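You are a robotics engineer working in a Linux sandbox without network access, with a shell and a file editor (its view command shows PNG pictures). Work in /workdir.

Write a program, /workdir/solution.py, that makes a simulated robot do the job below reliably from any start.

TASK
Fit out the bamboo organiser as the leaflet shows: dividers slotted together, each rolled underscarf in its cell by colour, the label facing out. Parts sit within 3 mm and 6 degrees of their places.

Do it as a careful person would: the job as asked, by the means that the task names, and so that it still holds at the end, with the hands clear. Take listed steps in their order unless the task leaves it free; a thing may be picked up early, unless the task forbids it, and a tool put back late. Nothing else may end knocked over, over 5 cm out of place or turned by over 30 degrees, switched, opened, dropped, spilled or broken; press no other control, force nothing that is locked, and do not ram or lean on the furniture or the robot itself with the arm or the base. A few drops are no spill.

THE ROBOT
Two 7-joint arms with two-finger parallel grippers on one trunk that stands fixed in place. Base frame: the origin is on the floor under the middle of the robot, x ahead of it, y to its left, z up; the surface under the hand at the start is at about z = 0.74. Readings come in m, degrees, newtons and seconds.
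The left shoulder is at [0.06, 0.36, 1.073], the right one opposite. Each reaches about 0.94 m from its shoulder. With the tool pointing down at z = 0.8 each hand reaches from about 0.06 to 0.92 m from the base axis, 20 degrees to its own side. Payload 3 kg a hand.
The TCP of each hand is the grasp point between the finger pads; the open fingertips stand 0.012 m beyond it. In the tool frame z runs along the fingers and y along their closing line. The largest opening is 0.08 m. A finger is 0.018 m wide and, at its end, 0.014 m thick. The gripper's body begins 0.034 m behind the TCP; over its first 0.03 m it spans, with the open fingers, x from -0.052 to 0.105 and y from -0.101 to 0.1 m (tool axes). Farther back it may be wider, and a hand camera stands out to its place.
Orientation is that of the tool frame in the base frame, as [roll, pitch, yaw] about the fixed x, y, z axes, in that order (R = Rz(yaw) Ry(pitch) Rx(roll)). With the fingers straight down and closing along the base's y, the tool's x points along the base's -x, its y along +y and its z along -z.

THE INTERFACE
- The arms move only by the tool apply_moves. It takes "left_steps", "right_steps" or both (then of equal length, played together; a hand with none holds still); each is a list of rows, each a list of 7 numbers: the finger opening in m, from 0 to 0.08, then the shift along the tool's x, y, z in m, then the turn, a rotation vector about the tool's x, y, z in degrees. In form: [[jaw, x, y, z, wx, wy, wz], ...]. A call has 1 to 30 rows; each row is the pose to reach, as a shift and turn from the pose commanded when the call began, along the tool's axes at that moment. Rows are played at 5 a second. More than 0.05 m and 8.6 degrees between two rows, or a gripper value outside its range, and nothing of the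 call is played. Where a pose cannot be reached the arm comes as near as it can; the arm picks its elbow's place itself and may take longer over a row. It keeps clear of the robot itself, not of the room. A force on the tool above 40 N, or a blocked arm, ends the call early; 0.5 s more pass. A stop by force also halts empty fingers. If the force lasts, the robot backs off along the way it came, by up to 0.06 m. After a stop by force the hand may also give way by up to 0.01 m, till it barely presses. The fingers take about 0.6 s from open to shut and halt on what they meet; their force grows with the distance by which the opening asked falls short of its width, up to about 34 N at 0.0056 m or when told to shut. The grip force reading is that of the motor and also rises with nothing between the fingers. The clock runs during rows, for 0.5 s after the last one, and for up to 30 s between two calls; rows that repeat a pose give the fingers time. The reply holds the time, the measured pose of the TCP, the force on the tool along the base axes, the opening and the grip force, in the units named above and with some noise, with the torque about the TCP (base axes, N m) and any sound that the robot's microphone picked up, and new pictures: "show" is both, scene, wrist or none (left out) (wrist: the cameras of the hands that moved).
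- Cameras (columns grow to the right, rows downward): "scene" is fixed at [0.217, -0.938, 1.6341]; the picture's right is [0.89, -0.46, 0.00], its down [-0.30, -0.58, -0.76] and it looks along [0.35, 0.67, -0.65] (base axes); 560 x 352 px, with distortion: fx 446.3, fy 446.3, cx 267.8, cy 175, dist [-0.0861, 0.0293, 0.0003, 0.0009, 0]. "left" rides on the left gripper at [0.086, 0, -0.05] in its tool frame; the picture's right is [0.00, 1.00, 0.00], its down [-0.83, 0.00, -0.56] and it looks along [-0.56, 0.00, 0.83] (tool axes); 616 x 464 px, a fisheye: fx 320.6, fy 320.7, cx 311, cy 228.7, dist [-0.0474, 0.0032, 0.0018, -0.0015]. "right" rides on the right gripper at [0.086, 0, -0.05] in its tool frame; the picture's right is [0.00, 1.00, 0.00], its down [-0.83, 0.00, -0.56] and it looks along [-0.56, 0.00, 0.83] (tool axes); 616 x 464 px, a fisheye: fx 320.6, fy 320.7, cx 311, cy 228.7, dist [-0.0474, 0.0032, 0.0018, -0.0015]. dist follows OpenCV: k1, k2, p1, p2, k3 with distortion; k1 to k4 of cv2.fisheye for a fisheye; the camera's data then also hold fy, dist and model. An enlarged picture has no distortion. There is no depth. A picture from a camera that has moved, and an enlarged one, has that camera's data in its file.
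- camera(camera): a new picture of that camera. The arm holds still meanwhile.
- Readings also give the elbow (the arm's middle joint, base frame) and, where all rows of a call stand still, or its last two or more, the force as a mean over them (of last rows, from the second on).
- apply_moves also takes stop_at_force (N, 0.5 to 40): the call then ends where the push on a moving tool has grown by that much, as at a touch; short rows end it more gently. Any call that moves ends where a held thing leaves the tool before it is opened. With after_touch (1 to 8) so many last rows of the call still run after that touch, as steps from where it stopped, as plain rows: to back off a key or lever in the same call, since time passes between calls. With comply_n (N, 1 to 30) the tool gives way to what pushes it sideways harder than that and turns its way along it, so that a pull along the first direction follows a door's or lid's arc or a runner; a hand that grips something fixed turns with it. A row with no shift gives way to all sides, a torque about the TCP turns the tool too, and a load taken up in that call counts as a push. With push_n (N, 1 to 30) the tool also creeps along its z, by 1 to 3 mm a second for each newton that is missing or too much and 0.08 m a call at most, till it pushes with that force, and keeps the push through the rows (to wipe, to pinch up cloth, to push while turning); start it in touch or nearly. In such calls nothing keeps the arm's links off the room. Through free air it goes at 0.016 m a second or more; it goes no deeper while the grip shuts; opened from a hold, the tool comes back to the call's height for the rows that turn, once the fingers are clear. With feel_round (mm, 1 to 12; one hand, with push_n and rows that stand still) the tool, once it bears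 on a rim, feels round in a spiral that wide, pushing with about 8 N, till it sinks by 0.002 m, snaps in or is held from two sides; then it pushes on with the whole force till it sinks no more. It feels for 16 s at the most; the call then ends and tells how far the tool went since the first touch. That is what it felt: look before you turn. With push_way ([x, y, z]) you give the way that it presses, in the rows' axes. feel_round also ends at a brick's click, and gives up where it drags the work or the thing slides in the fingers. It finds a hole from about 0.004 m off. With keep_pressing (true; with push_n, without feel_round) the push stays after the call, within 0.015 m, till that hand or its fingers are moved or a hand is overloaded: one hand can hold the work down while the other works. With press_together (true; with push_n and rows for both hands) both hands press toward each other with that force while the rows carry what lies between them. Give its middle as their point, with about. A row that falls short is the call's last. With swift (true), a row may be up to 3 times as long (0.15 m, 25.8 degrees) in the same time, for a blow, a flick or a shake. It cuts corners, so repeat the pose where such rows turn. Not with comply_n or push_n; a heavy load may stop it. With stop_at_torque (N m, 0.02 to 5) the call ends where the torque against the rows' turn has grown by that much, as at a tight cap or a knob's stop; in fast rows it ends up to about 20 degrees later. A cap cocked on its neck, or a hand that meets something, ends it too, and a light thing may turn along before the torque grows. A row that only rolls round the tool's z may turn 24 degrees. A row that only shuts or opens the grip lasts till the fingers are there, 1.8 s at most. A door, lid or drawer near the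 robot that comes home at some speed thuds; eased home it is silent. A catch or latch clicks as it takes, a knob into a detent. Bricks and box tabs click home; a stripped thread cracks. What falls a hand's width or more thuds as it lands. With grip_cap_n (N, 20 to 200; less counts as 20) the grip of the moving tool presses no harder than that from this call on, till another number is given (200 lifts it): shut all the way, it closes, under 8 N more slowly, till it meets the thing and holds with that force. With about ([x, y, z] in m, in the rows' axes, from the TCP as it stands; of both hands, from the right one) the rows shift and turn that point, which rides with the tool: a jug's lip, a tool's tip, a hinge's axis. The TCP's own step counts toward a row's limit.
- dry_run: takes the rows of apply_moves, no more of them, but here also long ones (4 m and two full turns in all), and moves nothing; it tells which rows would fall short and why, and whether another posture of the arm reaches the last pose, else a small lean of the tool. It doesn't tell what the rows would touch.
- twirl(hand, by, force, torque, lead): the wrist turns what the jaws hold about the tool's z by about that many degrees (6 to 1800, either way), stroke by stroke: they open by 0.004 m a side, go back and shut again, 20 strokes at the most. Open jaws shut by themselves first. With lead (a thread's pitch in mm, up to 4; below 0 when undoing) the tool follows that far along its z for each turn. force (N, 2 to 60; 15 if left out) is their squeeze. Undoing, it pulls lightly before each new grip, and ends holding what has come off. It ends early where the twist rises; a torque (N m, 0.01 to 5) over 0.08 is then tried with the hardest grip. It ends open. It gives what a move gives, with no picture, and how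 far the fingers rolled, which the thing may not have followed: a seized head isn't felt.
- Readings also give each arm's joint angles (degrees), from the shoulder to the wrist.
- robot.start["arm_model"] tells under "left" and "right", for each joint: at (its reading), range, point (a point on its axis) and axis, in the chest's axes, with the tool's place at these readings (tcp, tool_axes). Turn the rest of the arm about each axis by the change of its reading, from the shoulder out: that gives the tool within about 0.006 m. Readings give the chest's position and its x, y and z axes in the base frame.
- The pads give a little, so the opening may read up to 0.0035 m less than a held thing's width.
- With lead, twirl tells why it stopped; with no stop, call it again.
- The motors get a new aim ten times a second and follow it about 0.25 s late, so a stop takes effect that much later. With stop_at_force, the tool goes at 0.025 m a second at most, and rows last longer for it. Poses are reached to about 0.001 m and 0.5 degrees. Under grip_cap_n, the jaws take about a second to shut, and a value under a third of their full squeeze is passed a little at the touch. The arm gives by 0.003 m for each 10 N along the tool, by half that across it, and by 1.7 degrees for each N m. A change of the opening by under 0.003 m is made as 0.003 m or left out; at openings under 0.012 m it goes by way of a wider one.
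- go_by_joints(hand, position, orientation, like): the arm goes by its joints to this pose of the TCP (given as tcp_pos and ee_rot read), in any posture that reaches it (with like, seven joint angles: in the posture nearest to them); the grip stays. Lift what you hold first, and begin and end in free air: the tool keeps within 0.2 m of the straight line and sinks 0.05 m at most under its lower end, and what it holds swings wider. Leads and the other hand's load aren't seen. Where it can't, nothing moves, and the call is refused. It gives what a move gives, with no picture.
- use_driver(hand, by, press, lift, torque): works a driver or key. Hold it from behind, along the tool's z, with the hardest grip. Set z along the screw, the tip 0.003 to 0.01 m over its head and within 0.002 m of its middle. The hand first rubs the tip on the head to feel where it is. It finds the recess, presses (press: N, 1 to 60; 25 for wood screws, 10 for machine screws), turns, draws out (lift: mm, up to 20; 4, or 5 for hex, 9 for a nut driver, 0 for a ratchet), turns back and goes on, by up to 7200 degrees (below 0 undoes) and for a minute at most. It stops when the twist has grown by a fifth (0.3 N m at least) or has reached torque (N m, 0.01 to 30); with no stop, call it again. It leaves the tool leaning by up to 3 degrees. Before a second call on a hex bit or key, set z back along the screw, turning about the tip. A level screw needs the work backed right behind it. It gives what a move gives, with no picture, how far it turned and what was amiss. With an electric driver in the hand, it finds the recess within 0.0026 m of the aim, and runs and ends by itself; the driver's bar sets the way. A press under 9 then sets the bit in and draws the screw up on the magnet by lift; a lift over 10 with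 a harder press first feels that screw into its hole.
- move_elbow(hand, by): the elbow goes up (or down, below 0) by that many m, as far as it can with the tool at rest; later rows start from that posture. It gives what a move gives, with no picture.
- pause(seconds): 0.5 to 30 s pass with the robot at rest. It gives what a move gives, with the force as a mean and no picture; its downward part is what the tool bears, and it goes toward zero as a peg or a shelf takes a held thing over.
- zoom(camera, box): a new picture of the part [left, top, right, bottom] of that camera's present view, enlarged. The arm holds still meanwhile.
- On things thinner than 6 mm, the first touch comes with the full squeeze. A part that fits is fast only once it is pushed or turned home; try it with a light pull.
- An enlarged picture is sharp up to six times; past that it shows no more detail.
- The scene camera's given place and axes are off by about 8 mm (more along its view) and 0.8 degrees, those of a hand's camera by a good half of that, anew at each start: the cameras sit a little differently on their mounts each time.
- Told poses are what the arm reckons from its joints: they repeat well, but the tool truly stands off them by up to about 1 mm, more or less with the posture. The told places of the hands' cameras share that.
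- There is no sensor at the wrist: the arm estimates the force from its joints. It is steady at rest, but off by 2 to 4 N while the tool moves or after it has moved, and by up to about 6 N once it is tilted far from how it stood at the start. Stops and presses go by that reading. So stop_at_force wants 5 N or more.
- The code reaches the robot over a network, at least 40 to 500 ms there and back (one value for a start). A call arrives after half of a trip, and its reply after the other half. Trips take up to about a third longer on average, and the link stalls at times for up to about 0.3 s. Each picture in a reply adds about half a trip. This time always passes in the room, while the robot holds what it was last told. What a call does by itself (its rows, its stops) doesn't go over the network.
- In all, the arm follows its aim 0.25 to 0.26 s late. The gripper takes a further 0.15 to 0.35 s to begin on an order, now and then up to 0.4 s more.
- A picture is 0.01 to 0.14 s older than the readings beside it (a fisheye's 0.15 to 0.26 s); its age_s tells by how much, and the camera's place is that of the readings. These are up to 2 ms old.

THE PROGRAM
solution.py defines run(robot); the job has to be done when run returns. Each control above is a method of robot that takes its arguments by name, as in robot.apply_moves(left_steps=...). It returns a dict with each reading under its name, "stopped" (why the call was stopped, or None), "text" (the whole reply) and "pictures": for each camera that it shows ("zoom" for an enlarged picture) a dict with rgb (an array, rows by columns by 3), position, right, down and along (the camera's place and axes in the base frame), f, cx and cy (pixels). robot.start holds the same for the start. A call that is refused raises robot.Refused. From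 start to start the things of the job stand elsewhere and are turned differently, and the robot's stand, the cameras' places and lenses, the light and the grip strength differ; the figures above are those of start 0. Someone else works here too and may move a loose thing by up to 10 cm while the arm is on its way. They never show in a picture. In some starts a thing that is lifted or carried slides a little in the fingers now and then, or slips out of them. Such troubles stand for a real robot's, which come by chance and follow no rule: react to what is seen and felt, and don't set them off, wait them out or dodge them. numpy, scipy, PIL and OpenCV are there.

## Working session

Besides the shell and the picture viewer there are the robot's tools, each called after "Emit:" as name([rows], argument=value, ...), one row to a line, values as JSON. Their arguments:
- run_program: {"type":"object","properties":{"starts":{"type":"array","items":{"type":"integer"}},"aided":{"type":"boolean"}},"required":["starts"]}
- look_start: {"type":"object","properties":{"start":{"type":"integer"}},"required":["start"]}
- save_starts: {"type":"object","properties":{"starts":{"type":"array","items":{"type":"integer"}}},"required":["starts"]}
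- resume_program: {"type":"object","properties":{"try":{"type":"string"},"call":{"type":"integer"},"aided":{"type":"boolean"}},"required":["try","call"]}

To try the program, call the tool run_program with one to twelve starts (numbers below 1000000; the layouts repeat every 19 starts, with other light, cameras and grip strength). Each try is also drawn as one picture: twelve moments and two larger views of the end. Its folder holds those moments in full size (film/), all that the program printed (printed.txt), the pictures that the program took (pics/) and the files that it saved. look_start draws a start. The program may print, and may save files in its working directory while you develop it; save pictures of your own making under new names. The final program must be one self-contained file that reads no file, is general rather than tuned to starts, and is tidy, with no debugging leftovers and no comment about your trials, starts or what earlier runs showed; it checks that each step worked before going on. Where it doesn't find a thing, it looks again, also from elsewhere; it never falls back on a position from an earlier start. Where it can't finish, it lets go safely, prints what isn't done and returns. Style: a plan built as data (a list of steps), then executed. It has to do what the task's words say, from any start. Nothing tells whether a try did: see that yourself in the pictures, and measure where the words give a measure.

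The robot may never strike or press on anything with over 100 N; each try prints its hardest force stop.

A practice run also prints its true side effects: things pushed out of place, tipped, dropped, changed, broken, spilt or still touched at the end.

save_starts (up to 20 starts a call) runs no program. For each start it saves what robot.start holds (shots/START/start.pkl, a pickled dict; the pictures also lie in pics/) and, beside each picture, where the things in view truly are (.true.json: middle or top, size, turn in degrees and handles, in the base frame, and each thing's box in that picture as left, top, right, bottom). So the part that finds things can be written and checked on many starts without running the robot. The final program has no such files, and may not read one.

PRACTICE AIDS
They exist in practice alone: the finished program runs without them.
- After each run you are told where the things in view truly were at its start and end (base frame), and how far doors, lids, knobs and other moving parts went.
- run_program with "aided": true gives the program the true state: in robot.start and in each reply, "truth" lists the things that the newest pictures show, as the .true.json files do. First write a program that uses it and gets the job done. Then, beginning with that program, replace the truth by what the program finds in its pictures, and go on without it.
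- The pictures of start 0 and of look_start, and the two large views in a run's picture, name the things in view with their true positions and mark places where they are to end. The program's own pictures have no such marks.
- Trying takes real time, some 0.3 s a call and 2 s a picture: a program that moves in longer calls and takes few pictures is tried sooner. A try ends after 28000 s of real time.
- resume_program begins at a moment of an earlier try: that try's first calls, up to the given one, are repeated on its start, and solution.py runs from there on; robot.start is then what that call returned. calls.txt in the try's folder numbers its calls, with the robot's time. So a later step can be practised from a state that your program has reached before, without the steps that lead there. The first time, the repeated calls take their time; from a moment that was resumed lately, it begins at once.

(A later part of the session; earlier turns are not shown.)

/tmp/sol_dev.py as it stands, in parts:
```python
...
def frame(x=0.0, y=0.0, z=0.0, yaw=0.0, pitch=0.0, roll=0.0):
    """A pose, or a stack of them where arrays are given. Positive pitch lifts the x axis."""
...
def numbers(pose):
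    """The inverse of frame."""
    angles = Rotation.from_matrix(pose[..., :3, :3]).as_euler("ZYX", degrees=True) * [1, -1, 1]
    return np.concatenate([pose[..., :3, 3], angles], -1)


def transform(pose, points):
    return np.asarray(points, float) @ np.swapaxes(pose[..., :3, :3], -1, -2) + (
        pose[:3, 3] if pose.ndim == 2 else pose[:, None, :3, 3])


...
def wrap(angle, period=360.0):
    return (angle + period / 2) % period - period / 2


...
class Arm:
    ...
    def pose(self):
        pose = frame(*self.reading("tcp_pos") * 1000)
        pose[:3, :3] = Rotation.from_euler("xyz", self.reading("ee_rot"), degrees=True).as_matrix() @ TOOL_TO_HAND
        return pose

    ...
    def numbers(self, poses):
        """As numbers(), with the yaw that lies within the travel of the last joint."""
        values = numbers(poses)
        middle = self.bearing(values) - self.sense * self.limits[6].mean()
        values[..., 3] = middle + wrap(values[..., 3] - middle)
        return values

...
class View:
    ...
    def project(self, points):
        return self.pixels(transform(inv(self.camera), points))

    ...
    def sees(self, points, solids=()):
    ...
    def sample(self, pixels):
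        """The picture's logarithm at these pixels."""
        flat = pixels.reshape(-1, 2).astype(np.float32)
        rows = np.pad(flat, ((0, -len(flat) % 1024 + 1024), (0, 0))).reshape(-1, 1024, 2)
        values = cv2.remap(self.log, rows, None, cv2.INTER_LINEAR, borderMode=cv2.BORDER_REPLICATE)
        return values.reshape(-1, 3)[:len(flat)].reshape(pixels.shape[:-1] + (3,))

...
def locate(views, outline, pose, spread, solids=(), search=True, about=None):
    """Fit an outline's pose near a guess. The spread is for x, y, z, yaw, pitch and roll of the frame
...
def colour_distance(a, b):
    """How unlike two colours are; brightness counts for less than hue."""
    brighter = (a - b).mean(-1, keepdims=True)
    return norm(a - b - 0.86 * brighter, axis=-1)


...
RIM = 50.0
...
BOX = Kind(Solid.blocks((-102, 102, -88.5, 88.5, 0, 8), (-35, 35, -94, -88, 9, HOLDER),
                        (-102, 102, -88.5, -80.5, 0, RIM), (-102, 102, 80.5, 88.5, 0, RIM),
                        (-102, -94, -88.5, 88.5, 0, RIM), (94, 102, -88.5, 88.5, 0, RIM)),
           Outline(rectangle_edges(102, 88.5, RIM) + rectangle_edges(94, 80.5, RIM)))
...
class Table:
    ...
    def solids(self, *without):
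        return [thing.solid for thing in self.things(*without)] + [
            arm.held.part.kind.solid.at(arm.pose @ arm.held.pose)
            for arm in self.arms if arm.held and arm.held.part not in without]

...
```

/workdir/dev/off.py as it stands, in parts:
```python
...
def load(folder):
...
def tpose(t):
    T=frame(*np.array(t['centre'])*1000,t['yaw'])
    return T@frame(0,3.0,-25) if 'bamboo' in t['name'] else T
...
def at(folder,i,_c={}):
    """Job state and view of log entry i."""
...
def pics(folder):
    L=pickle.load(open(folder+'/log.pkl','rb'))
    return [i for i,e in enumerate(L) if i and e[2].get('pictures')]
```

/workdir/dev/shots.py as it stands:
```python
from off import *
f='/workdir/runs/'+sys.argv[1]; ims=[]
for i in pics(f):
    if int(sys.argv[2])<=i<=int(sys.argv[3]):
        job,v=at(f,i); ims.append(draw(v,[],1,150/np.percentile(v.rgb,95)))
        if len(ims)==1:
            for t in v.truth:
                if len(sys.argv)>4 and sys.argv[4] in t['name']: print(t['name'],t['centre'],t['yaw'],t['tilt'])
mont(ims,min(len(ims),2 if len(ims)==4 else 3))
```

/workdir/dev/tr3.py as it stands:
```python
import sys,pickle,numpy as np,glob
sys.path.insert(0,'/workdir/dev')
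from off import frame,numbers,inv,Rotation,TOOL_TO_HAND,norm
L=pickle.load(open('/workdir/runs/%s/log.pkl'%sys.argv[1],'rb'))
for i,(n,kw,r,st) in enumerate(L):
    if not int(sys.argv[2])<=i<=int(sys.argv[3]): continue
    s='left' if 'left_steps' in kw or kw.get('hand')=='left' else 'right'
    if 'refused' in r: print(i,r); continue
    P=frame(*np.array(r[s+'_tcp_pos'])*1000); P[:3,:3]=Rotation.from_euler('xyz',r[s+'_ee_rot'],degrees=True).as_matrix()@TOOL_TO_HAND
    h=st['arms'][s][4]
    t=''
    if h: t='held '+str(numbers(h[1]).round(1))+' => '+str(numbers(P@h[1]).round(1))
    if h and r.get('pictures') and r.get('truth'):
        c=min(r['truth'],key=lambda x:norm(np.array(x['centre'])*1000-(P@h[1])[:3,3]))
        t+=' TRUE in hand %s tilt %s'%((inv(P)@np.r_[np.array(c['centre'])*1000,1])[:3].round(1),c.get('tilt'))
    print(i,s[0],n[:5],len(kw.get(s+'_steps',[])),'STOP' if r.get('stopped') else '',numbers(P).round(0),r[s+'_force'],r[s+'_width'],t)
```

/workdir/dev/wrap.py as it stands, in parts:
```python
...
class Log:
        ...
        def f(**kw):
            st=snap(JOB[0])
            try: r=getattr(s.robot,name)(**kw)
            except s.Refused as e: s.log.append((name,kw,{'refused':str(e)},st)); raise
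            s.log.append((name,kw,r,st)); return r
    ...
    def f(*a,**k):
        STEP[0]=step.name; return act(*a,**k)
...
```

```bash
cd /workdir/dev; cat ../runs/052_start147/notes.txt; python tr3.py 052_start147 109 250 | cut -c1-210 | awk '$4>1 || /TRUE/' | sed 's/  */ /g'
```

```text
#30 rack [(0.68, [605.0, 359.0, 15.0]), (0.49, [582.0, 392.0, -165.0]), (0.45, [614.0, 322.0, 15.0]), (0.42, [586.0, 432.0, -165.0])]
#87 cand (0.153, [409.0, 80.0, 760.0, 0.0, 0.0, -0.0]) 0.2
#87 found second long divider [409.2  79.8 760.    0.   -0.   -0. ] True
#104 check second long divider 0.64 290 [-0.1  0.2  0.5  0.1 -0.1 -0. ]
#163 cand (0.123, [396.0, 0.0, 760.0, 180.0, -0.0, 0.0]) 0.17
#163 found first long divider [ 3.957e+02  4.000e-01  7.600e+02  1.800e+02 -0.000e+00  0.000e+00] True
#223 cand (0.139, [400.0, 40.0, 760.0, 179.0, -0.0, -0.0]) 0.17
#223 found first long divider [400.   40.2 760.  178.9  -0.    0. ] True
109 l apply 8 [587. 433. 867. 14. 0. -0.] [1.2, 0.8, 0.2] 0.0036 held [ -0.4 0. -15.3 0.1 -0.2 0. ] => [586.4 433. 851.7 14.6 -0.1 0. ]
110 l apply 20 [ 635. 107. 867. -100. 0. -0.] [2.0, 0.1, 0.6] 0.0036 held [ -4.9 -0. -15.3 0.1 -0.2 0. ] => [635.4 111.5 851.9 -99.4 0.1 -0.2]
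111 l apply 1 [635. 107. 868. -99. 0. -0.] [2.2, 0.1, 0.4] 0.0036 held [ -4.9 -0. -15.3 0.1 -0.2 0. ] => [635.8 111.5 852.4 -99.3 0.2 -0.1] TRUE in hand [ -1.2 -1.2 -15.7] tilt 0
112 l apply 4 [ 635. 107. 843. -100. -5. 0.] [0.9, 1.1, -1.7] 0.0036 held [ -4.3 -0. -16.2 0.1 2.2 -0. ] => [ 635.6 112.9 827.5 -100. -3.1 0. ]
113 l apply 10 [634. 107. 825. -99. -6. 0.] [1.4, 3.1, 0.2] 0.0036 held [ -4.3 -0. -16.2 0.1 2.2 -0. ] => [634.7 112.8 809. -99.4 -3.6 0.2]
114 l apply 4 [ 634. 104. 824. -100. -5. 0.] [2.3, 4.0, 0.3] 0.0036 held [ -4.3 -0. -16.2 0.1 2.2 -0. ] => [634.5 110. 807.8 -99.7 -3.2 0. ]
115 l apply 10 [ 634. 104. 817. -100. -3. -0.] [1.1, 0.3, 3.8] 0.0036 held [ -4.3 -0. -16.2 0.1 2.2 -0. ] => [ 634.5 108.7 801.4 -100.1 -0.6 -0.2]
116 l apply 13 STOP [ 634. 103. 808. -100. -2. 0.] [1.2, 0.9, 0.5] 0.0036 held [ -4.3 -0. -16.2 0.1 2.2 -0. ] => [634.4 108.3 791.9 -99.9 -0.1 0.1]
117 l apply 11 [ 634. 105. 868. -100. -2. 0.] [0.9, -0.7, -2.2] 0.0036 held [ -4.3 -0. -16.2 0.1 2.2 -0. ] => [634.4 110.1 852.2 -99.9 0. 0.1]
118 l apply 1 [ 634. 105. 868. -100. -2. 0.] [1.1, -0.5, -2.1] 0.0036 held [ -4.3 -0. -16.2 0.1 2.2 -0. ] => [634.3 109.9 852. -99.9 -0.1 0.1] TRUE in hand [ -2.4 -0.1 -15.1] tilt 10
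119 l apply 4 [633. 109. 841. -99. 4. -0.] [1.0, -1.1, 0.3] 0.0036 held [ -6.8 0. -12.8 -0. -7. 0. ] => [634. 115. 827.6 -99.1 -3. -0.2]
120 l apply 10 [634. 110. 822. -99. 4. -0.] [2.1, -0.6, 0.1] 0.0036 held [ -6.8 0. -12.8 -0. -7. 0. ] => [634.7 116.1 808.6 -99. -3. -0.2]
121 l apply 5 [632. 107. 822. -99. 3. 0.] [2.3, 2.7, 0.2] 0.0036 held [ -6.8 0. -12.8 -0. -7. 0. ] => [632.9 113.2 808.7 -99. -3.6 0. ]
122 l apply 11 [632. 106. 814. -99. 7. 0.] [0.8, -5.2, 3.3] 0.0036 held [ -6.8 0. -12.8 -0. -7. 0. ] => [633.1 110.8 800.6 -99.2 -0.3 0.1]
123 l apply 12 STOP [633. 106. 810. -99. 7. -0.] [1.8, -2.8, 0.7] 0.0036 held [ -6.8 0. -12.8 -0. -7. 0. ] => [633.9 111.5 796.3 -99.3 -0.1 -0.1]
124 l apply 10 [633. 109. 865. -99. 7. -0.] [2.1, -0.9, 0.2] 0.0036 held [ -6.8 0. -12.8 -0. -7. 0. ] => [633.7 113.8 851.4 -99.2 0.1 -0.1]
125 l apply 1 [633. 109. 865. -99. 7. 0.] [2.0, -0.9, 0.3] 0.0036 held [ -6.8 0. -12.8 -0. -7. 0. ] => [633.9 113.8 851.5 -99.2 0.1 0. ] TRUE in hand [ -5. -0.6 -13.6] tilt 7
126 l apply 4 [635. 112. 840. -99. 11. 0.] [1.5, -1.2, 0.2] 0.0036 held [ -8.4 -0. -11.7 -0.1 -14.2 0. ] => [635.7 118.3 827.2 -99.4 -2.9 0.3]
127 l apply 10 [634. 113. 822. -99. 11. -0.] [1.2, 0.3, -0.5] 0.0036 held [ -8.4 -0. -11.7 -0.1 -14.2 0. ] => [635.2 118.8 808.9 -99.4 -3.1 -0.2]
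128 l apply 6 [634. 109. 822. -99. 11. -0.] [2.7, 3.6, 0.0] 0.0036 held [ -8.4 -0. -11.7 -0.1 -14.2 0. ] => [635.3 115.1 809. -99.4 -3.2 -0.2]
129 l apply 11 [633. 107. 814. -99. 13. 0.] [2.2, -2.4, 2.1] 0.0036 held [ -8.4 -0. -11.7 -0.1 -14.2 0. ] => [633.5 112.7 800.3 -99.4 -0.9 0.1]
130 l apply 12 STOP [633. 108. 802. -99. 14. 0.] [2.2, -1.6, 0.8] 0.0036 held [ -8.4 -0. -11.7 -0.1 -14.2 0. ] => [633.6 113.3 788.9 -99.4 -0.2 0.1]
131 l apply 11 [633. 109. 865. -99. 14. -0.] [2.2, 0.1, -0.3] 0.0036 held [ -8.4 -0. -11.7 -0.1 -14.2 0. ] => [633.7 114.4 851.8 -99.4 0.3 -0.1]
132 l apply 1 [633. 109. 865. -99. 14. -0.] [2.0, 0.0, -0.4] 0.0036 held [ -8.4 -0. -11.7 -0.1 -14.2 0. ] => [633.6 114.1 852. -99.4 0.3 -0.1] TRUE in hand [ -7.2 -0.4 -12. ] tilt 13
133 l apply 4 [632. 113. 841. -99. 11. -0.] [2.0, -0.6, -1.1] 0.0036 held [ -8.4 -0. -11.7 -0.1 -14.2 0. ] => [633.4 118.9 827.7 -99. -3.4 -0.1]
134 l apply 10 [633. 113. 821. -99. 11. -0.] [1.6, 0.0, -0.1] 0.0036 held [ -8.4 -0. -11.7 -0.1 -14.2 0. ] => [633.6 118.6 808. -98.9 -3.3 -0.1]
135 l apply 8 [632. 106. 821. -99. 11. 0.] [1.3, 0.4, -1.0] 0.0036 held [ -8.4 -0. -11.7 -0.1 -14.2 0. ] => [632.5 111.4 808.3 -99.2 -3.2 0.2]
136 l apply 11 [632. 108. 813. -99. 14. -0.] [2.4, -0.7, -0.6] 0.0036 held [ -8.4 -0. -11.7 -0.1 -14.2 0. ] => [632.8 112.8 799.8 -99.3 0.2 -0.1]
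137 l apply 12 STOP [634. 108. 802. -99. 14. -0.] [2.5, 0.2, 0.7] 0.0036 held [ -8.4 -0. -11.7 -0.1 -14.2 0. ] => [634.3 113.5 788.9 -99.2 -0. -0.1]
138 l apply 11 [633. 108. 866. -99. 14. 0.] [0.9, 0.6, -0.5] 0.0036 held [ -8.4 -0. -11.7 -0.1 -14.2 0. ] => [633.7 113.7 852.3 -99.3 -0. 0. ]
139 l apply 1 [633. 108. 865. -99. 14. 0.] [0.9, 0.6, -0.4] 0.0036 held [ -8.4 -0. -11.7 -0.1 -14.2 0. ] => [633.7 113.6 852. -99.2 -0. 0. ] TRUE in hand [ -7.7 -0.6 -11.9] tilt 14
140 l apply 4 [633. 114. 840. -99. 11. -0.] [1.7, -0.8, 0.6] 0.0036 held [ -8.4 -0. -11.7 -0.1 -14.2 0. ] => [634.3 120.2 826.8 -98.8 -3.3 0. ]
141 l apply 10 [634. 114. 823. -99. 11. 0.] [0.9, -0.6, -0.3] 0.0036 held [ -8.4 -0. -11.7 -0.1 -14.2 0. ] => [634.8 120.4 809.6 -99.3 -3.3 0. ]
142 l apply 12 [632. 103. 821. -99. 11. 0.] [1.5, -0.2, -0.1] 0.0036 held [ -8.4 -0. -11.7 -0.1 -14.2 0. ] => [632.7 108.7 808.3 -99.3 -3.3 0. ]
143 l apply 11 [633. 105. 812. -99. 15. 0.] [1.1, -0.3, -0.5] 0.0036 held [ -8.4 -0. -11.7 -0.1 -14.2 0. ] => [633.9 110.5 798.8 -99.1 0.4 0. ]
144 l apply 12 STOP [633. 105. 802. -99. 14. 0.] [2.7, -0.7, 1.3] 0.0036 held [ -8.4 -0. -11.7 -0.1 -14.2 0. ] => [633.7 110.4 788.7 -99.1 0.3 0. ]
145 l apply 11 [633. 106. 865. -99. 14. -0.] [2.1, 0.5, 0.1] 0.0036 held [ -8.4 -0. -11.7 -0.1 -14.2 0. ] => [633.3 111.3 851.3 -99. 0.2 -0.3]
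146 l apply 5 [632. 106. 900. -99. 14. -0.] [1.7, -0.4, -0.3] 0.0036 held [ -8.4 -0. -11.7 -0.1 -14.2 0. ] => [633.2 111.1 886.9 -99. 0.2 -0.3]
148 l apply 14 [ 395. -0. 867. -180. 14. 0.] [1.4, 0.1, 0.5] 0.0036 held [ -8.4 -0. -11.7 -0.1 -14.2 0. ] => [ 399.9 0. 853.3 -179.6 0.2 0.2]
149 l apply 1 [ 395. -0. 867. -179. 14. 0.] [1.2, -0.1, 0.5] 0.0036 held [ -8.4 -0. -11.7 -0.1 -14.2 0. ] => [ 399.9 0. 853.2 -179.5 0.3 0.2] TRUE in hand [ -6.6 -0. -12.3] tilt 13
150 l apply 14 [ 395. -1. 798. -180. 14. -0.] [1.7, 0.6, 0.1] 0.0036 held [ -8.4 -0. -11.7 -0.1 -14.2 0. ] => [400.2 -1. 784.8 180. -0. -0.2]
151 l apply 15 STOP [ 395. -0. 773. -180. 15. -0.] [1.9, 0.8, 0.1] 0.0036 held [ -8.4 -0. -11.7 -0.1 -14.2 0. ] => [400.6 -0.3 759.8 180. 0.4 -0.2]
153 l apply 5 [407. -0. 821. 180. 14. 0.] [3.2, 0.1, 1.0] 0.0136 
154 l apply 25 [ 443. 360. 1181. 0. -0. 0.] [1.6, -1.2, -1.0] 0.0136 
155 r apply 12 [426. 28. 928. 46. -14. -0.] [-2.3, 0.7, -0.1] 0.08 
158 r apply 13 [413. -18. 932. 127. 6. -0.] [1.1, -0.1, 0.5] 0.08 
160 r apply 21 [382. 12. 931. -34. 6. -0.] [0.3, 2.1, -0.2] 0.08 
162 r apply 12 [373. -29. 928. 47. 12. 0.] [0.4, 3.2, 1.1] 0.08 
164 r apply 11 [ 439. -359. 1181. 0. 0. -0.] [1.6, 1.5, -0.6] 0.08 
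166 l apply 13 [396. 1. 825. -0. -0. 0.] [1.9, 0.1, 0.5] 0.0196 
168 l apply 11 [396. -0. 775. 0. 0. -0.] [1.7, -0.8, 1.1] 0.0196 
170 l apply 8 [396. -1. 867. 0. 0. -0.] [1.1, -0.2, -1.8] 0.0036 held [ -0.1 0. -15.1 -0.2 -0.1 0.1] => [395.9 -0.7 851.9 -0. -0. -0. ]
171 l apply 17 [634. 115. 867. -99. 0. -0.] [1.4, -1.4, -0.2] 0.0036 held [ -0.1 0. -15.1 -0.2 -0.1 0.1] => [634.4 115. 852.2 -98.8 0.1 -0.1]
172 l apply 1 [634. 115. 867. -99. 0. -0.] [1.1, -1.3, -0.6] 0.0036 held [ -0.1 0. -15.1 -0.2 -0.1 0.1] => [634.5 115.2 852. -98.8 0. -0.1] TRUE in hand [ 0.1 -0.4 -15.1] tilt 0
173 l apply 4 [634. 116. 842. -99. -3. -0.] [1.8, -0.5, -0.3] 0.0036 held [ -0.1 0.1 -15.1 0. -0.1 0.1] => [633.9 116.4 827.4 -99.5 -3.1 0. ]
174 l apply 10 [634. 115. 824. -99. -3. -0.] [1.1, 0.4, -0.6] 0.0036 held [ -0.1 0.1 -15.1 0. -0.1 0.1] => [634. 116.1 808.7 -99.1 -3.3 0. ]
175 l apply 4 [633. 112. 824. -99. -3. -0.] [1.6, 0.0, -0.4] 0.0036 held [ -0.1 0.1 -15.1 0. -0.1 0.1] => [633.5 112.9 808.5 -99.2 -3.3 0. ]
176 l apply 11 [634. 113. 816. -99. -0. 0.] [1.3, -2.6, 2.1] 0.0036 held [ -0.1 0.1 -15.1 0. -0.1 0.1] => [634.3 113.2 800.6 -99. -0.3 0.3]
177 l apply 12 STOP [634. 114. 804. -99. -0. 0.] [0.8, -0.5, 0.5] 0.0036 held [ -0.1 0.1 -15.1 0. -0.1 0.1] => [634. 114.2 788.7 -99. -0.2 0.2]
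178 l apply 11 [634. 115. 868. -99. 0. -0.] [0.9, 0.0, -0.4] 0.0036 held [ -0.1 0.1 -15.1 0. -0.1 0.1] => [633.8 114.7 852.6 -99. 0.2 -0. ]
179 l apply 1 [634. 114. 868. -99. 0. -0.] [0.9, -0.1, -0.4] 0.0036 held [ -0.1 0.1 -15.1 0. -0.1 0.1] => [633.8 114.5 852.4 -99. 0.2 -0. ] TRUE in hand [ -3.6 -0.2 -14.5] tilt 14
180 l apply 3 [634. 116. 844. -99. 3. 0.] [1.0, -0.8, -0.4] 0.0036 held [ -1.8 -0.1 -15.9 0.5 -6.4 0.1] => [634. 116.8 828.1 -98.8 -3.5 0.1]
181 l apply 10 [ 634. 115. 824. -100. 3. -0.] [1.6, -0.2, -1.8] 0.0036 held [ -1.8 -0.1 -15.9 0.5 -6.4 0.1] => [634.4 115.5 807.9 -99.2 -3.2 -0. ]
182 l apply 4 [ 634. 112. 825. -100. 3. -0.] [1.6, -0.7, -1.6] 0.0036 held [ -1.8 -0.1 -15.9 0.5 -6.4 0.1] => [634.1 112.6 808.7 -99.2 -3.2 -0. ]
183 l apply 11 [ 634. 115. 815. -100. 6. -0.] [1.5, 0.5, -0.9] 0.0036 held [ -1.8 -0.1 -15.9 0.5 -6.4 0.1] => [634.1 114.6 798.7 -99.2 -0. -0.2]
184 l apply 12 STOP [ 634. 114. 804. -100. 6. 0.] [1.0, -0.3, 0.4] 0.0036 held [ -1.8 -0.1 -15.9 0.5 -6.4 0.1] => [634.5 114.4 787.7 -99.2 -0.2 0.2]
185 l apply 11 [ 634. 116. 869. -100. 7. 0.] [0.5, 0.1, -1.9] 0.0036 held [ -1.8 -0.1 -15.9 0.5 -6.4 0.1] => [634.2 116.1 852.6 -99.3 0.2 0. ]
186 l apply 1 [ 634. 116. 868. -100. 7. 0.] [0.5, 0.1, -1.9] 0.0036 held [ -1.8 -0.1 -15.9 0.5 -6.4 0.1] => [634.1 115.9 852.4 -99.3 0.2 0. ] TRUE in hand [ -4.7 -0.7 -14. ] tilt 14
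187 l apply 4 [ 636. 116. 843. -100. 3. 0.] [1.4, -1.3, 0.0] 0.0036 held [ -1.8 -0.1 -15.9 0.5 -6.4 0.1] => [635.5 116.5 827.1 -99.2 -3.2 0.1]
188 l apply 10 [ 635. 117. 825. -100. 3. 0.] [1.4, -1.1, -0.8] 0.0036 held [ -1.8 -0.1 -15.9 0.5 -6.4 0.1] => [634.7 117.7 808.8 -99.2 -3.2 0.1]
189 l apply 6 [ 634. 111. 824. -100. 3. 0.] [1.5, -1.0, -1.4] 0.0036 held [ -1.8 -0.1 -15.9 0.5 -6.4 0.1] => [634.1 112.3 808.4 -99.2 -3.2 0.1]
190 l apply 11 [ 634. 113. 815. -100. 6. -0.] [1.5, -1.3, -1.0] 0.0036 held [ -1.8 -0.1 -15.9 0.5 -6.4 0.1] => [633.8 113.5 798.7 -99.2 -0.2 -0.5]
191 l apply 12 STOP [ 635. 114. 804. -100. 6. -0.] [1.5, -1.4, -0.9] 0.0036 held [ -1.8 -0.1 -15.9 0.5 -6.4 0.1] => [634.6 114. 787.7 -99.2 -0. -0.1]
192 l apply 11 [ 634. 114. 868. -100. 6. -0.] [2.1, 0.4, -1.2] 0.0036 held [ -1.8 -0.1 -15.9 0.5 -6.4 0.1] => [633.8 114.1 851.5 -99.3 -0. -0.1]
193 l apply 1 [ 634. 114. 869. -100. 6. -0.] [2.3, 0.4, -1.1] 0.0036 held [ -1.8 -0.1 -15.9 0.5 -6.4 0.1] => [633.7 113.8 852.6 -99.2 -0. -0.1] TRUE in hand [ -4.8 -0.3 -14.2] tilt 14
194 l apply 4 [ 634. 117. 843. -100. 10. 0.] [1.2, 0.5, 0.4] 0.0036 held [ -3.6 -0.4 -15.8 0.9 -13.1 0.2] => [634.2 118.2 826.9 -98.9 -3.2 0.1]
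195 l apply 10 [ 633. 117. 825. -100. 10. 0.] [1.3, 0.4, -0.4] 0.0036 held [ -3.6 -0.4 -15.8 0.9 -13.1 0.2] => [632.9 118.2 808.6 -98.9 -3.3 0.2]
196 l apply 8 [ 632. 110. 824. -100. 10. -0.] [0.7, 0.4, -0.4] 0.0036 held [ -3.6 -0.4 -15.8 0.9 -13.1 0.2] => [632. 110.8 807.8 -99.3 -2.8 -0.1]
197 l apply 10 [ 634. 113. 816. -100. 13. -0.] [1.3, -0.7, 0.8] 0.0036 held [ -3.6 -0.4 -15.8 0.9 -13.1 0.2] => [634. 113.5 800.2 -98.9 -0.3 -0.1]
198 l apply 12 STOP [ 634. 112. 804. -100. 13. -0.] [1.6, -1.4, 1.1] 0.0036 held [ -3.6 -0.4 -15.8 0.9 -13.1 0.2] => [633.9 111.8 787.4 -98.9 -0.4 -0.3]
199 l apply 11 [ 634. 112. 868. -100. 13. -0.] [1.5, 0.1, -1.2] 0.0036 held [ -3.6 -0.4 -15.8 0.9 -13.1 0.2] => [633.5 112.6 851.7 -99. -0.2 -0.3]
200 l apply 1 [ 634. 112. 868. -100. 13. -0.] [1.5, 0.1, -1.0] 0.0036 held [ -3.6 -0.4 -15.8 0.9 -13.1 0.2] => [633.5 112.5 851.6 -99. -0.2 -0.3] TRUE in hand [ -6.6 -0.4 -12.7] tilt 14
201 l apply 4 [ 635. 120. 843. -100. 10. 0.] [0.8, 0.5, -0.7] 0.0036 held [ -3.6 -0.4 -15.8 0.9 -13.1 0.2] => [634.7 120.9 827.2 -99.5 -3.1 0.1]
202 l apply 10 [ 635. 120. 825. -100. 10. 0.] [1.9, -0.5, 0.2] 0.0036 held [ -3.6 -0.4 -15.8 0.9 -13.1 0.2] => [634.6 120.6 808.9 -99. -3.1 0.1]
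203 l apply 12 [ 633. 108. 823. -100. 10. 0.] [1.2, 0.5, -0.8] 0.0036 held [ -3.6 -0.4 -15.8 0.9 -13.1 0.2] => [632.7 109. 806.9 -99. -3.1 0.1]
204 l apply 10 [ 635. 111. 816. -100. 13. -0.] [1.2, -0.2, -1.3] 0.0036 held [ -3.6 -0.4 -15.8 0.9 -13.1 0.2] => [634.2 110.8 799.9 -99.2 -0.2 -0.3]
205 l apply 12 STOP [ 634. 111. 803. -100. 13. -0.] [1.7, 0.6, 0.8] 0.0036 held [ -3.6 -0.4 -15.8 0.9 -13.1 0.2] => [634.1 111.2 787.2 -99.2 -0.4 -0.2]
206 l apply 11 [ 634. 112. 868. -100. 13. -0.] [1.8, -0.7, 0.2] 0.0036 held [ -3.6 -0.4 -15.8 0.9 -13.1 0.2] => [633.8 111.8 852. -99.2 0.1 -0.4]
207 l apply 4 [ 634. 112. 900. -100. 13. -0.] [1.8, -0.2, -0.1] 0.0036 held [ -3.6 -0.4 -15.8 0.9 -13.1 0.2] => [633.4 111.6 883.6 -99.3 0.1 -0.4]
209 l apply 14 [400. 40. 868. 179. 13. 0.] [2.4, 0.6, 0.0] 0.0036 held [ -3.6 -0.4 -15.8 0.9 -13.1 0.2] => [399.4 40.6 852. 179.9 0.1 -0. ]
210 l apply 1 [400. 40. 868. 179. 13. 0.] [2.3, 0.7, 0.0] 0.0036 held [ -3.6 -0.4 -15.8 0.9 -13.1 0.2] => [399.5 40.6 851.9 179.9 0.1 -0. ] TRUE in hand [ -5.6 -0.8 -13.3] tilt 13
211 l apply 14 [400. 40. 801. 179. 13. 0.] [2.6, 0.0, 0.3] 0.0036 held [ -3.6 -0.4 -15.8 0.9 -13.1 0.2] => [399.6 40.5 785.1 179.9 0.1 -0. ]
212 l apply 16 [401. 39. 774. 179. 14. 0.] [1.6, 1.0, 5.7] 0.0036 held [ -3.6 -0.4 -15.8 0.9 -13.1 0.2] => [400.5 39.6 757.7 179.9 0.4 -0. ]
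214 l apply 6 [411. 39. 820. 179. 13. -0.] [1.6, 0.7, -0.1] 0.0136 
215 l apply 25 [ 439. 361. 1180. 0. 0. 0.] [0.9, 0.2, -1.6] 0.0136 
216 r apply 12 [424. 69. 928. 50. -14. -0.] [0.1, 0.9, 0.9] 0.08 
218 r apply 13 [414. 23. 931. 130. 6. 0.] [-0.5, 0.9, 0.4] 0.08 
220 r apply 21 [380. 51. 931. -30. 6. -0.] [-1.6, 0.7, -0.7] 0.08 
222 r apply 12 [375. 10. 928. 50. 12. 0.] [0.0, 1.0, 0.8] 0.08 
224 r apply 9 [400. 40. 825. -2. -0. 0.] [-1.0, -0.7, 0.7] 0.02 
226 r apply 10 [400. 40. 775. -1. 0. -0.] [-0.9, 1.0, 0.0] 0.02 
228 r apply 8 [400. 40. 867. -1. 0. -0.] [-1.5, 2.5, 0.5] 0.0032 held [ -0.4 0. -15.1 -0.2 -0.3 0.1] => [399.6 39.6 852. -1.1 -0. 0. ]
229 r apply 14 [635. 115. 866. 81. 0. 0.] [-0.2, 0.7, -0.3] 0.0032 held [ -0.4 0. -15.1 -0.2 -0.3 0.1] => [634.5 115. 850.6 80.4 -0. 0.2]
230 r apply 1 [635. 115. 866. 81. 0. 0.] [0.5, -0.3, 0.9] 0.0032 held [ -0.4 0. -15.1 -0.2 -0.3 0.1] => [634.5 115. 850.7 80.9 -0. 0.2] TRUE in hand [ -0.5 0.5 -14.8] tilt 0
231 r apply 3 [633. 116. 842. 81. -3. -0.] [-0.6, 1.1, -1.4] 0.0032 held [ -0.4 0.4 -15.1 0.1 -0.3 0.1] => [632.5 115. 827.4 80.7 -3.5 0. ]
232 r apply 10 [634. 115. 825. 81. -2. -0.] [-1.6, 2.3, 2.6] 0.0036 held [ -0.4 0.4 -15.1 0.1 -0.3 0.1] => [633.6 114.4 809.6 80.7 -2.5 -0.1]
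233 r apply 5 [634. 119. 824. 81. -3. -0.] [0.3, -0.5, 3.1] 0.0036 held [ -0.4 0.4 -15.1 0.1 -0.3 0.1] => [634. 117.6 808.7 81. -3.2 -0.2]
234 r apply 11 [633. 117. 813. 81. -0. 0.] [-1.3, -3.3, 3.2] 0.0036 held [ -0.4 0.4 -15.1 0.1 -0.3 0.1] => [632.6 116.5 798. 80.9 -0.3 0.3]
235 r apply 12 STOP [633. 116. 806. 81. -0. 0.] [-0.3, 0.1, 0.9] 0.0036 held [ -0.4 0.4 -15.1 0.1 -0.3 0.1] => [632.2 115.7 790.4 80.9 -0.4 0.3]
236 r apply 11 [632. 116. 867. 81. -0. 0.] [-0.5, -0.7, 0.2] 0.0036 held [ -0.4 0.4 -15.1 0.1 -0.3 0.1] => [631.5 116.2 852. 80.9 -0.3 0.2]
237 r apply 1 [632. 116. 867. 81. -0. 0.] [-0.5, -0.8, 0.2] 0.0036 held [ -0.4 0.4 -15.1 0.1 -0.3 0.1] => [631.3 116.2 851.6 80.9 -0.4 0.2] TRUE in hand [ 2.5 0.2 -15.7] tilt 14
238 r apply 3 [634. 116. 843. 81. -14. -0.] [-0.6, -0.1, -2.4] 0.0036 held [ 2.7 0.4 -15.4 -0.2 11.1 -0. ] => [633.1 114.6 827.2 80.9 -3.3 -0.2]
239 r apply 10 [634. 116. 825. 81. -14. -0.] [-0.9, 0.4, 2.5] 0.0036 held [ 2.7 0.4 -15.4 -0.2 11.1 -0. ] => [633.2 115.2 809.6 81. -2.9 -0.2]
240 r apply 4 [634. 120. 823. 81. -14. 0.] [-0.8, 0.4, 2.8] 0.0036 held [ 2.7 0.4 -15.4 -0.2 11.1 -0. ] => [633.1 118.9 807.8 80.9 -2.9 0.3]
241 r apply 11 [633. 116. 815. 81. -12. 0.] [-0.4, 2.4, 0.7] 0.0036 held [ 2.7 0.4 -15.4 -0.2 11.1 -0. ] => [632.5 116.1 799.5 81.1 -0.4 -0.1]
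242 r apply 12 STOP [634. 115. 805. 81. -11. 0.] [0.3, -0.6, 1.4] 0.0036 held [ 2.7 0.4 -15.4 -0.2 11.1 -0. ] => [633.2 114.8 789.6 81.2 -0.3 0. ]
243 r apply 11 [633. 116. 868. 81. -12. -0.] [-0.9, 2.0, -0.4] 0.0036 held [ 2.7 0.4 -15.4 -0.2 11.1 -0. ] => [632.6 115.5 852.5 81.2 -0.4 -0.1]
244 r apply 1 [633. 116. 868. 81. -12. -0.] [-0.1, 1.0, -1.0] 0.0036 held [ 2.7 0.4 -15.4 -0.2 11.1 -0. ] => [632.4 115.7 851.9 81.2 -0.4 -0.1] TRUE in hand [ 6. 0.3 -14.6] tilt 14
245 r apply 3 [632. 113. 847. 81. -22. -0.] [-0.1, 1.3, -0.6] 0.0036 held [ 5.5 0.4 -15.6 -0.3 21.3 0.1] => [631.2 112.1 830.6 81. -1. 0. ]
246 r apply 12 [630. 112. 839. 81. -23. 0.] [-2.3, 2.1, -1.5] 0.0036 held [ 5.5 0.4 -15.6 -0.3 21.3 0.1] => [629.5 110.8 822.7 80.9 -1.6 0.1]
247 r apply 8 [630. 112. 899. 81. -23. 0.] [-1.0, 1.8, 0.0] 0.0036 held [ 5.5 0.4 -15.6 -0.3 21.3 0.1] => [629.6 110.6 882.8 80.9 -1.5 0.1]
249 r apply 20 [400. 81. 868. 0. -21. 0.] [-1.2, -0.4, 1.4] 0.0036 held [ 5.5 0.4 -15.6 -0.3 21.3 0.1] => [399.8 81. 851.7 0.1 -0.1 0.1]
250 r apply 1 [401. 81. 868. 0. -21. 0.] [-0.6, -0.8, 0.3] 0.0036 held [ 5.5 0.4 -15.6 -0.3 21.3 0.1] => [400. 81. 851.7 0. -0.1 0.1] TRUE in hand [ 6.3 -0.6 -14.9] tilt 4
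```

```bash
cd /workdir/dev; cat > tr4.py <<'E'
import sys,pickle,numpy as np
from off import *
L=pickle.load(open('/workdir/runs/%s/log.pkl'%sys.argv[1],'rb'))
for i,(n,kw,r,st) in enumerate(L[:-1]):
    if int(sys.argv[2])<=i<=int(sys.argv[3]) and r.get('pictures') and r.get('truth'):
        b=[t for t in r['truth'] if 'bamboo' in t['name']]
        B=L[i+1][3]['things']['box'][0]
        if b and B is not None:
            T=tpose(b[0]); print(i,numbers(T)[[0,1,3]].round(1),'believed in true',numbers(inv(T)@B)[[0,1,2,3]].round(1),[(t['name'][:5],transform(inv(T),np.array(t['centre'])*1000).round(1),round(wrap(t['yaw']-b[0]['yaw'],180),1),t.get('tilt')) for t in r['truth'] if 'divider' in t['name'] and norm(np.array(t['centre'])[:2]*1000-T[:2,3])<80])
E
python tr4.py 052_start147 30 250; python shots.py 052_start147 172 186
```

```text
30 [661.  108.5 -99. ] believed in true [-1.  -0.2 -0.  -0.5] []
33 [661.  108.5 -99. ] believed in true [-1.  -0.2 -0.  -0.5] []
38 [661.  108.5 -99. ] believed in true [ 0.1  1.1 -0.1 -0.5] [('long ', array([  9.3,  27.8, 110. ]), 0.0, 1)]
45 [661.  108.5 -99. ] believed in true [ 0.4  0.9 -0.1 -0.5] [('long ', array([ 14.4,  27.6, 112. ]), 0.0, 14)]
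52 [661.  108.5 -99. ] believed in true [ 0.1  1.  -0.2 -0.4] [('long ', array([ 14.4,  27.6, 116. ]), -1.0, 14)]
59 [661.  108.5 -99. ] believed in true [-0.   0.8 -0.2 -0.4] [('long ', array([ 15.4,  27.8, 117. ]), -1.0, 14)]
66 [661.  108.5 -99. ] believed in true [ 0.   0.7 -0.1 -0.5] [('long ', array([ 13.4,  27.5, 113. ]), 0.0, 7)]
75 [661.  108.5 -99. ] believed in true [ 0.   0.7 -0.1 -0.5] []
81 [661.  108.5 -99. ] believed in true [ 0.   0.7 -0.1 -0.5] []
83 [661.  108.5 -99. ] believed in true [ 0.   0.7 -0.1 -0.5] []
85 [661.  108.5 -99. ] believed in true [ 0.   0.7 -0.1 -0.5] []
87 [661.  108.5 -99. ] believed in true [ 0.   0.7 -0.1 -0.5] []
89 [661.  108.5 -99. ] believed in true [ 0.   0.7 -0.1 -0.5] []
94 [661.  108.5 -99. ] believed in true [ 0.2  1.1 -0.1 -0.5] [('long ', array([  0.1,  28.4, 112. ]), 0.0, 1)]
102 [ 661.   107.5 -100. ] believed in true [-0.9  0.9 -0.1  0.5] [('long ', array([-0.5, 28.4, 28. ]), 0.0, 0)]
104 [ 661.   107.5 -100. ] believed in true [ 0.6  1.1 -0.2  0.3] [('long ', array([-0.5, 28.4, 28. ]), 0.0, 0)]
106 [ 661.   107.5 -100. ] believed in true [ 0.6  1.1 -0.2  0.3] [('long ', array([-0.5, 28.4, 28. ]), 0.0, 0)]
111 [ 661.   107.5 -100. ] believed in true [0.5 1.  0.  0.3] [('long ', array([  4.2, -26.6, 112. ]), 1.0, 0), ('long ', array([-0.5, 28.4, 28. ]), 0.0, 0)]
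118 [660.  102.5 -99. ] believed in true [-7.8 -0.1  0.3 -0.1] [('long ', array([ -1.3, -26.5, 113. ]), -1.0, 10), ('long ', array([-0.7, 27.3, 28. ]), 0.0, 0)]
125 [660.  105.5 -99. ] believed in true [-6.8  0.5  0.3 -0.4] [('long ', array([ -2.2, -27.6, 111. ]), 0.0, 7), ('long ', array([ 0.2, 27.4, 28. ]), 0.0, 0)]
132 [659.  103.5 -99. ] believed in true [-7.8  0.8  0.2 -0.1] [('long ', array([ -5.3, -27.1, 112. ]), 0.0, 13), ('long ', array([ 0.1, 28.4, 28. ]), 0.0, 0)]
139 [659.  103.5 -99. ] believed in true [-7.6  0.9  0.2 -0.1] [('long ', array([ -5.3, -27.1, 112. ]), 0.0, 14), ('long ', array([ 0.1, 28.4, 28. ]), 0.0, 0)]
149 [659.  103.5 -99. ] believed in true [-7.6  0.9  0.2 -0.1] [('long ', array([ 0.1, 28.4, 28. ]), 0.0, 0)]
156 [659.  103.5 -99. ] believed in true [-7.6  0.9  0.2 -0.1] [('long ', array([ 0.1, 28.4, 28. ]), 0.0, 0)]
159 [659.  103.5 -99. ] believed in true [-7.6  0.9  0.2 -0.1] [('long ', array([ 0.1, 28.4, 28. ]), 0.0, 0)]
161 [659.  103.5 -99. ] believed in true [-7.6  0.9  0.2 -0.1] [('long ', array([ 0.1, 28.4, 28. ]), 0.0, 0)]
163 [659.  103.5 -99. ] believed in true [-7.6  0.9  0.2 -0.1] [('long ', array([ 0.1, 28.4, 28. ]), 0.0, 0)]
167 [659.  103.5 -99. ] believed in true [-7.6  0.9  0.2 -0.1] [('long ', array([ 0.1, 28.4, 28. ]), 0.0, 0)]
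172 [659.  103.5 -99. ] believed in true [-7.5  0.9  0.2 -0.1] [('long ', array([ -7.4, -26.4, 112. ]), 0.0, 0), ('long ', array([ 0.1, 28.4, 28. ]), 0.0, 0)]
179 [659.  103.5 -99. ] believed in true [-7.5  1.1  0.3 -0.1] [('long ', array([-10.4, -26.9, 113. ]), 0.0, 14), ('long ', array([ 0.1, 28.4, 28. ]), 0.0, 0)]
186 [659.  103.5 -99. ] believed in true [-7.8  1.   0.1 -0.1] [('long ', array([-11.4, -27.1, 114. ]), -1.0, 14), ('long ', array([ 0.1, 28.4, 28. ]), 0.0, 0)]
193 [659.  103.5 -99. ] believed in true [-7.4  0.9  0.3 -0.1] [('long ', array([ -9.4, -26.8, 114. ]), -1.0, 14), ('long ', array([ 0.1, 28.4, 28. ]), 0.0, 0)]
200 [659.  103.5 -99. ] believed in true [-7.9  1.  -0.1 -0.1] [('long ', array([ -8.4, -26.6, 114. ]), -1.0, 14), ('long ', array([ 0.1, 28.4, 28. ]), 0.0, 0)]
210 [659.  103.5 -99. ] believed in true [-7.9  1.  -0.1 -0.1] [('long ', array([ 0.1, 28.4, 28. ]), 0.0, 0)]
217 [659.  103.5 -99. ] believed in true [-7.9  1.  -0.1 -0.1] [('long ', array([ 0.1, 28.4, 28. ]), 0.0, 0)]
219 [659.  103.5 -99. ] believed in true [-7.9  1.  -0.1 -0.1] [('long ', array([ 0.1, 28.4, 28. ]), 0.0, 0)]
221 [659.  103.5 -99. ] believed in true [-7.9  1.  -0.1 -0.1] [('long ', array([ 0.1, 28.4, 28. ]), 0.0, 0)]
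223 [659.  103.5 -99. ] believed in true [-7.9  1.  -0.1 -0.1] [('long ', array([ 0.1, 28.4, 28. ]), 0.0, 0)]
225 [659.  103.5 -99. ] believed in true [-7.9  1.  -0.1 -0.1] [('long ', array([ 0.1, 28.4, 28. ]), 0.0, 0)]
230 [659.  103.5 -99. ] believed in true [-7.8  0.  -0.1 -0.1] [('long ', array([ -7.4, -26.4, 111. ]), 0.0, 0), ('long ', array([ 0.1, 28.4, 28. ]), 0.0, 0)]
237 [659.  103.5 -99. ] believed in true [-8.1 -0.2  0.1 -0. ] [('long ', array([-11.1, -29.1, 111. ]), 0.0, 14), ('long ', array([ 0.1, 28.4, 28. ]), 0.0, 0)]
244 [659.  103.5 -99. ] believed in true [-6.7 -0.3  0.1 -0.1] [('long ', array([-11.2, -28.1, 112. ]), 0.0, 14), ('long ', array([ 0.1, 28.4, 28. ]), 0.0, 0)]
250 [659.  103.5 -99. ] believed in true [-6.7 -0.3  0.1 -0.1] [('long ', array([ 0.1, 28.4, 28. ]), 0.0, 0)]
```

View /tmp/m.png

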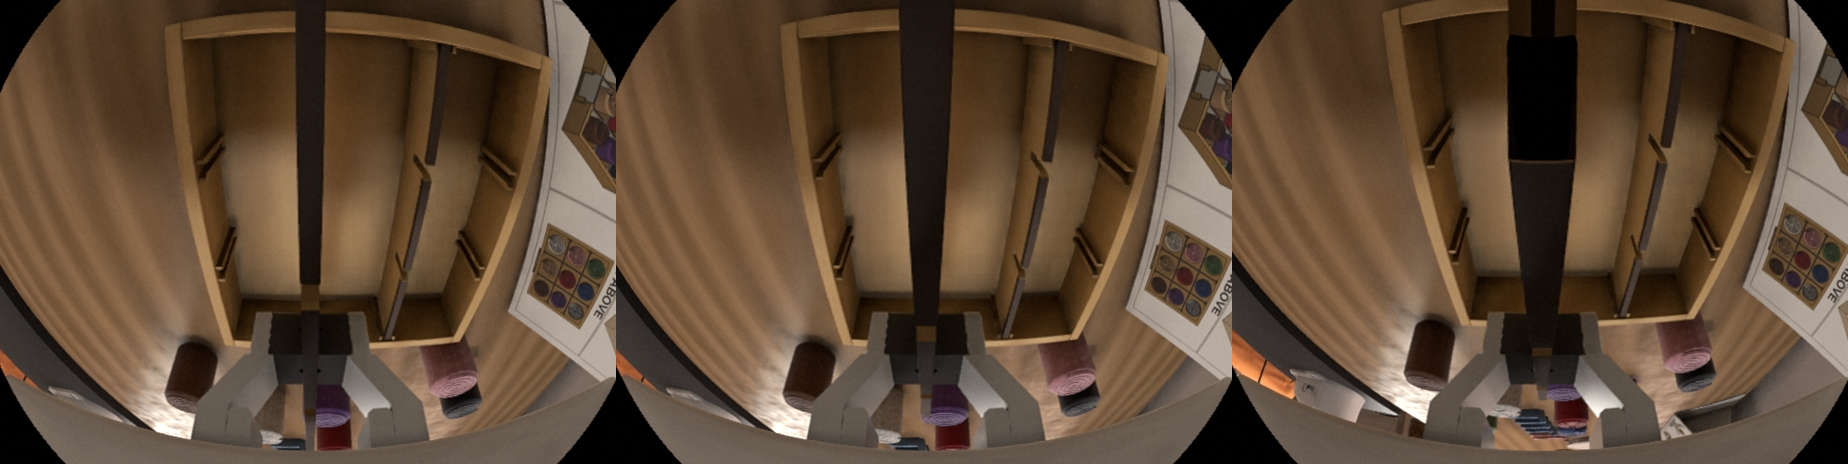

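```bash
cd /workdir/dev; cat > t83.py <<'E'
from off import *
from multiprocessing import Pool
def one(f):
    out=[]
    for i in pics(f):
        try: job,v=at(f,i)
        except Exception as e: continue
        if v is None or not v.truth or i<31 or not v.arm.held: continue
        T=job.table
        b=[t for t in v.truth if 'bamboo' in t['name']]
        if not b or T.box.pose is None or norm(v.hand[:2,3]-T.box.pose[:2,3])>130: continue
        true=tpose(b[0])
        if abs(numbers(inv(true)@T.box.pose)[3])>90: true=true@frame(0,-6,yaw=180)
        base,r=locate([v],BOX.outline,true,(1,1,.3,.6,0,0),T.solids(T.box))
        t0=time.time()
        F=[locate([v],BOX.outline,base@frame(x,y),(1.5,1.5,.3,.6,0,0),T.solids(T.box)) for x,y in((0,0),(-8,0),(8,0),(0,-8),(0,8))]
        out.append((f[-12:],i,v.arm.held.part.name,numbers(inv(true)@T.box.pose)[:2],[(*numbers(inv(base)@p)[:2],r.support) for p,r in F],time.time()-t0))
    return out
if __name__=='__main__':
    fs=sorted(glob.glob('/workdir/runs/045_*'))+sorted(glob.glob('/workdir/runs/052_*'))+sorted(glob.glob('/workdir/runs/041_*'))[:6]
    R=sum(Pool(2).map(one,fs,1),[]); pickle.dump(R,open('/tmp/R83.pkl','wb')); print(len(R))
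    for kind in('long','short','roll','label'):
        Q=[r for r in R if kind in r[2]]; d=[]
        for r in Q:
            F=np.array(r[4]); al=norm(F[:,:2],axis=1)>4
            d.append((F[0,2],F[al,2].max(initial=0),norm(r[3])))
        d=np.array(d); m=d[:,0]-d[:,1]
        print(kind,len(Q),'true',np.percentile(d[:,0],[0,5,50]),'alias',np.percentile(d[:,1],[50,95,100]),'margin',np.percentile(m,[0,1,5,25,50]),'believed off>5:',(d[:,2]>5).sum())
    print(np.mean([r[-1] for r in R]))
    print([(r[0],r[1]) for r in R if norm(r[3])>5 and not r[0].startswith('052')])
E
time python t83.py
```

```text
369
long 105 true [0.7  0.78 0.92] alias [0.8  0.91 0.93] margin [-0.02  0.    0.04  0.07  0.09] believed off>5: 38
short 66 true [0.74 0.81 0.94] alias [0.75 0.79 0.81] margin [0.03 0.05 0.08 0.14 0.19] believed off>5: 12
roll 162 true [0.6  0.69 0.92] alias [0.78 0.86 0.91] margin [-0.14 -0.1  -0.02  0.08  0.13] believed off>5: 0
label 36 true [0.63 0.73 0.86] alias [0.85 0.94 0.96] margin [-0.03 -0.02 -0.02 -0.01  0.  ] believed off>5: 0
0.6000525434488849
[]
real	2m22.526s
user	4m41.964s
sys	0m0.732s
```

```bash
cd /workdir/dev; cat > t84.py <<'E'
from off import *
from multiprocessing import Pool
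RIMPTS=np.array([(x,y,RIM) for x in np.arange(-90,91,6.) for y in(-84.5,84.5)]+[(x,y,RIM) for y in np.arange(-78,79,6.) for x in(-98,98)])
def one(f):
    out=[]
    for i in pics(f):
        try: job,v=at(f,i)
        except Exception as e: continue
        if v is None or not v.truth or i<31: continue
        T=job.table
        b=[t for t in v.truth if 'bamboo' in t['name']]
        if not b or T.box.pose is None or norm(v.hand[:2,3]-T.box.pose[:2,3])>130: continue
        true=tpose(b[0])
        if abs(numbers(inv(true)@T.box.pose)[3])>90: true=true@frame(0,-6,yaw=180)
        base,r=locate([v],BOX.outline,true,(1,1,.3,.6,0,0),T.solids(T.box))
        row=[]
        for x,y in((0,0),(-8,0),(8,0),(0,-8),(0,8)):
            p,r=locate([v],BOX.outline,base@frame(x,y),(1.5,1.5,.3,.6,0,0),T.solids(T.box))
            P=transform(p,RIMPTS); s=v.sees(P,T.solids(T.box)); c=v.sample(v.project(P[s])) if s.any() else np.zeros((1,3))
            d=c-np.median(c,0)
            row.append((*numbers(inv(base)@p)[:2],r.support,r.count,np.minimum(colour_distance(c,np.median(c,0)),.3).mean(),np.minimum(norm(d,axis=1),.6).mean()))
        out.append((f[-12:],i,v.arm.held.part.name if v.arm.held else 'none',numbers(inv(true)@T.box.pose)[:2],row))
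    return out
if __name__=='__main__':
    fs=sorted(glob.glob('/workdir/runs/045_*'))+sorted(glob.glob('/workdir/runs/052_*'))+sorted(glob.glob('/workdir/runs/041_*'))[:6]
    R=sum(Pool(2).map(one,fs,1),[]); pickle.dump(R,open('/tmp/R84.pkl','wb')); print(len(R))
E
time python t84.py; cat > t85.py <<'E'
import pickle,numpy as np
np.set_printoptions(precision=3,suppress=True,linewidth=200)
R=pickle.load(open('/tmp/R84.pkl','rb'))
M={'support':lambda F:F[:,2],'count':lambda F:np.log(F[:,2]*F[:,3]+1),'hue':lambda F:-F[:,4],'col':lambda F:-F[:,5],'s+hue':lambda F:F[:,2]-3*F[:,4],'s+col':lambda F:F[:,2]-F[:,5]}
for name,m in M.items():
    for kind in('long','short','roll','label','none'):
        d=[]
        for r in R:
            if kind in r[2]:
                F=np.array(r[4]); al=np.linalg.norm(F[:,:2],axis=1)>4; s=m(F)
                if al.any(): d.append(s[0]-s[al].max())
        print(name,kind,len(d),np.percentile(d,[0,1,5,25,50]))
E
python t85.py
```

```text
826
support long 105 [-0.018  0.002  0.041  0.073  0.094]
support short 66 [0.033 0.046 0.077 0.139 0.188]
support roll 162 [-0.141 -0.097 -0.018  0.081  0.127]
support label 36 [-0.025 -0.023 -0.018 -0.015  0.001]
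support none 457 [-0.351 -0.179 -0.069  0.037  0.102]
count long 105 [-0.     0.025  0.058  0.097  0.145]
count short 66 [0.111 0.112 0.135 0.188 0.225]
count roll 162 [-0.167 -0.132 -0.031  0.114  0.168]
count label 36 [-0.109 -0.087 -0.038 -0.007  0.   ]
count none 457 [-0.546 -0.245 -0.054  0.066  0.148]
hue long 105 [0.005 0.008 0.012 0.023 0.031]
hue short 66 [0.019 0.019 0.024 0.035 0.039]
hue roll 162 [-0.019 -0.013 -0.003  0.008  0.021]
hue label 36 [-0.024 -0.021 -0.013 -0.007 -0.001]
hue none 457 [-0.085 -0.046 -0.01   0.009  0.02 ]
col long 105 [-0.153 -0.114 -0.083 -0.034  0.018]
col short 66 [-0.071 -0.061 -0.017  0.011  0.033]
col roll 162 [-0.168 -0.13  -0.091 -0.021  0.026]
col label 36 [-0.114 -0.113 -0.095 -0.038 -0.017]
col none 457 [-0.25  -0.187 -0.122 -0.045 -0.004]
s+hue long 105 [0.03  0.093 0.118 0.151 0.232]
s+hue short 66 [0.137 0.151 0.177 0.303 0.329]
s+hue roll 162 [-0.004  0.002  0.047  0.173  0.245]
s+hue label 36 [-0.05  -0.046 -0.036 -0.011  0.025]
s+hue none 457 [-0.529 -0.326  0.013  0.159  0.234]
s+col long 105 [-0.031  0.02   0.058  0.114  0.164]
s+col short 66 [0.052 0.06  0.107 0.211 0.241]
s+col roll 162 [-0.066 -0.057  0.037  0.121  0.202]
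s+col label 36 [-0.118 -0.108 -0.068 -0.025 -0.003]
s+col none 457 [-0.522 -0.314 -0.035  0.097  0.165]
real	5m28.304s
user	10m50.256s
sys	0m1.050s
```

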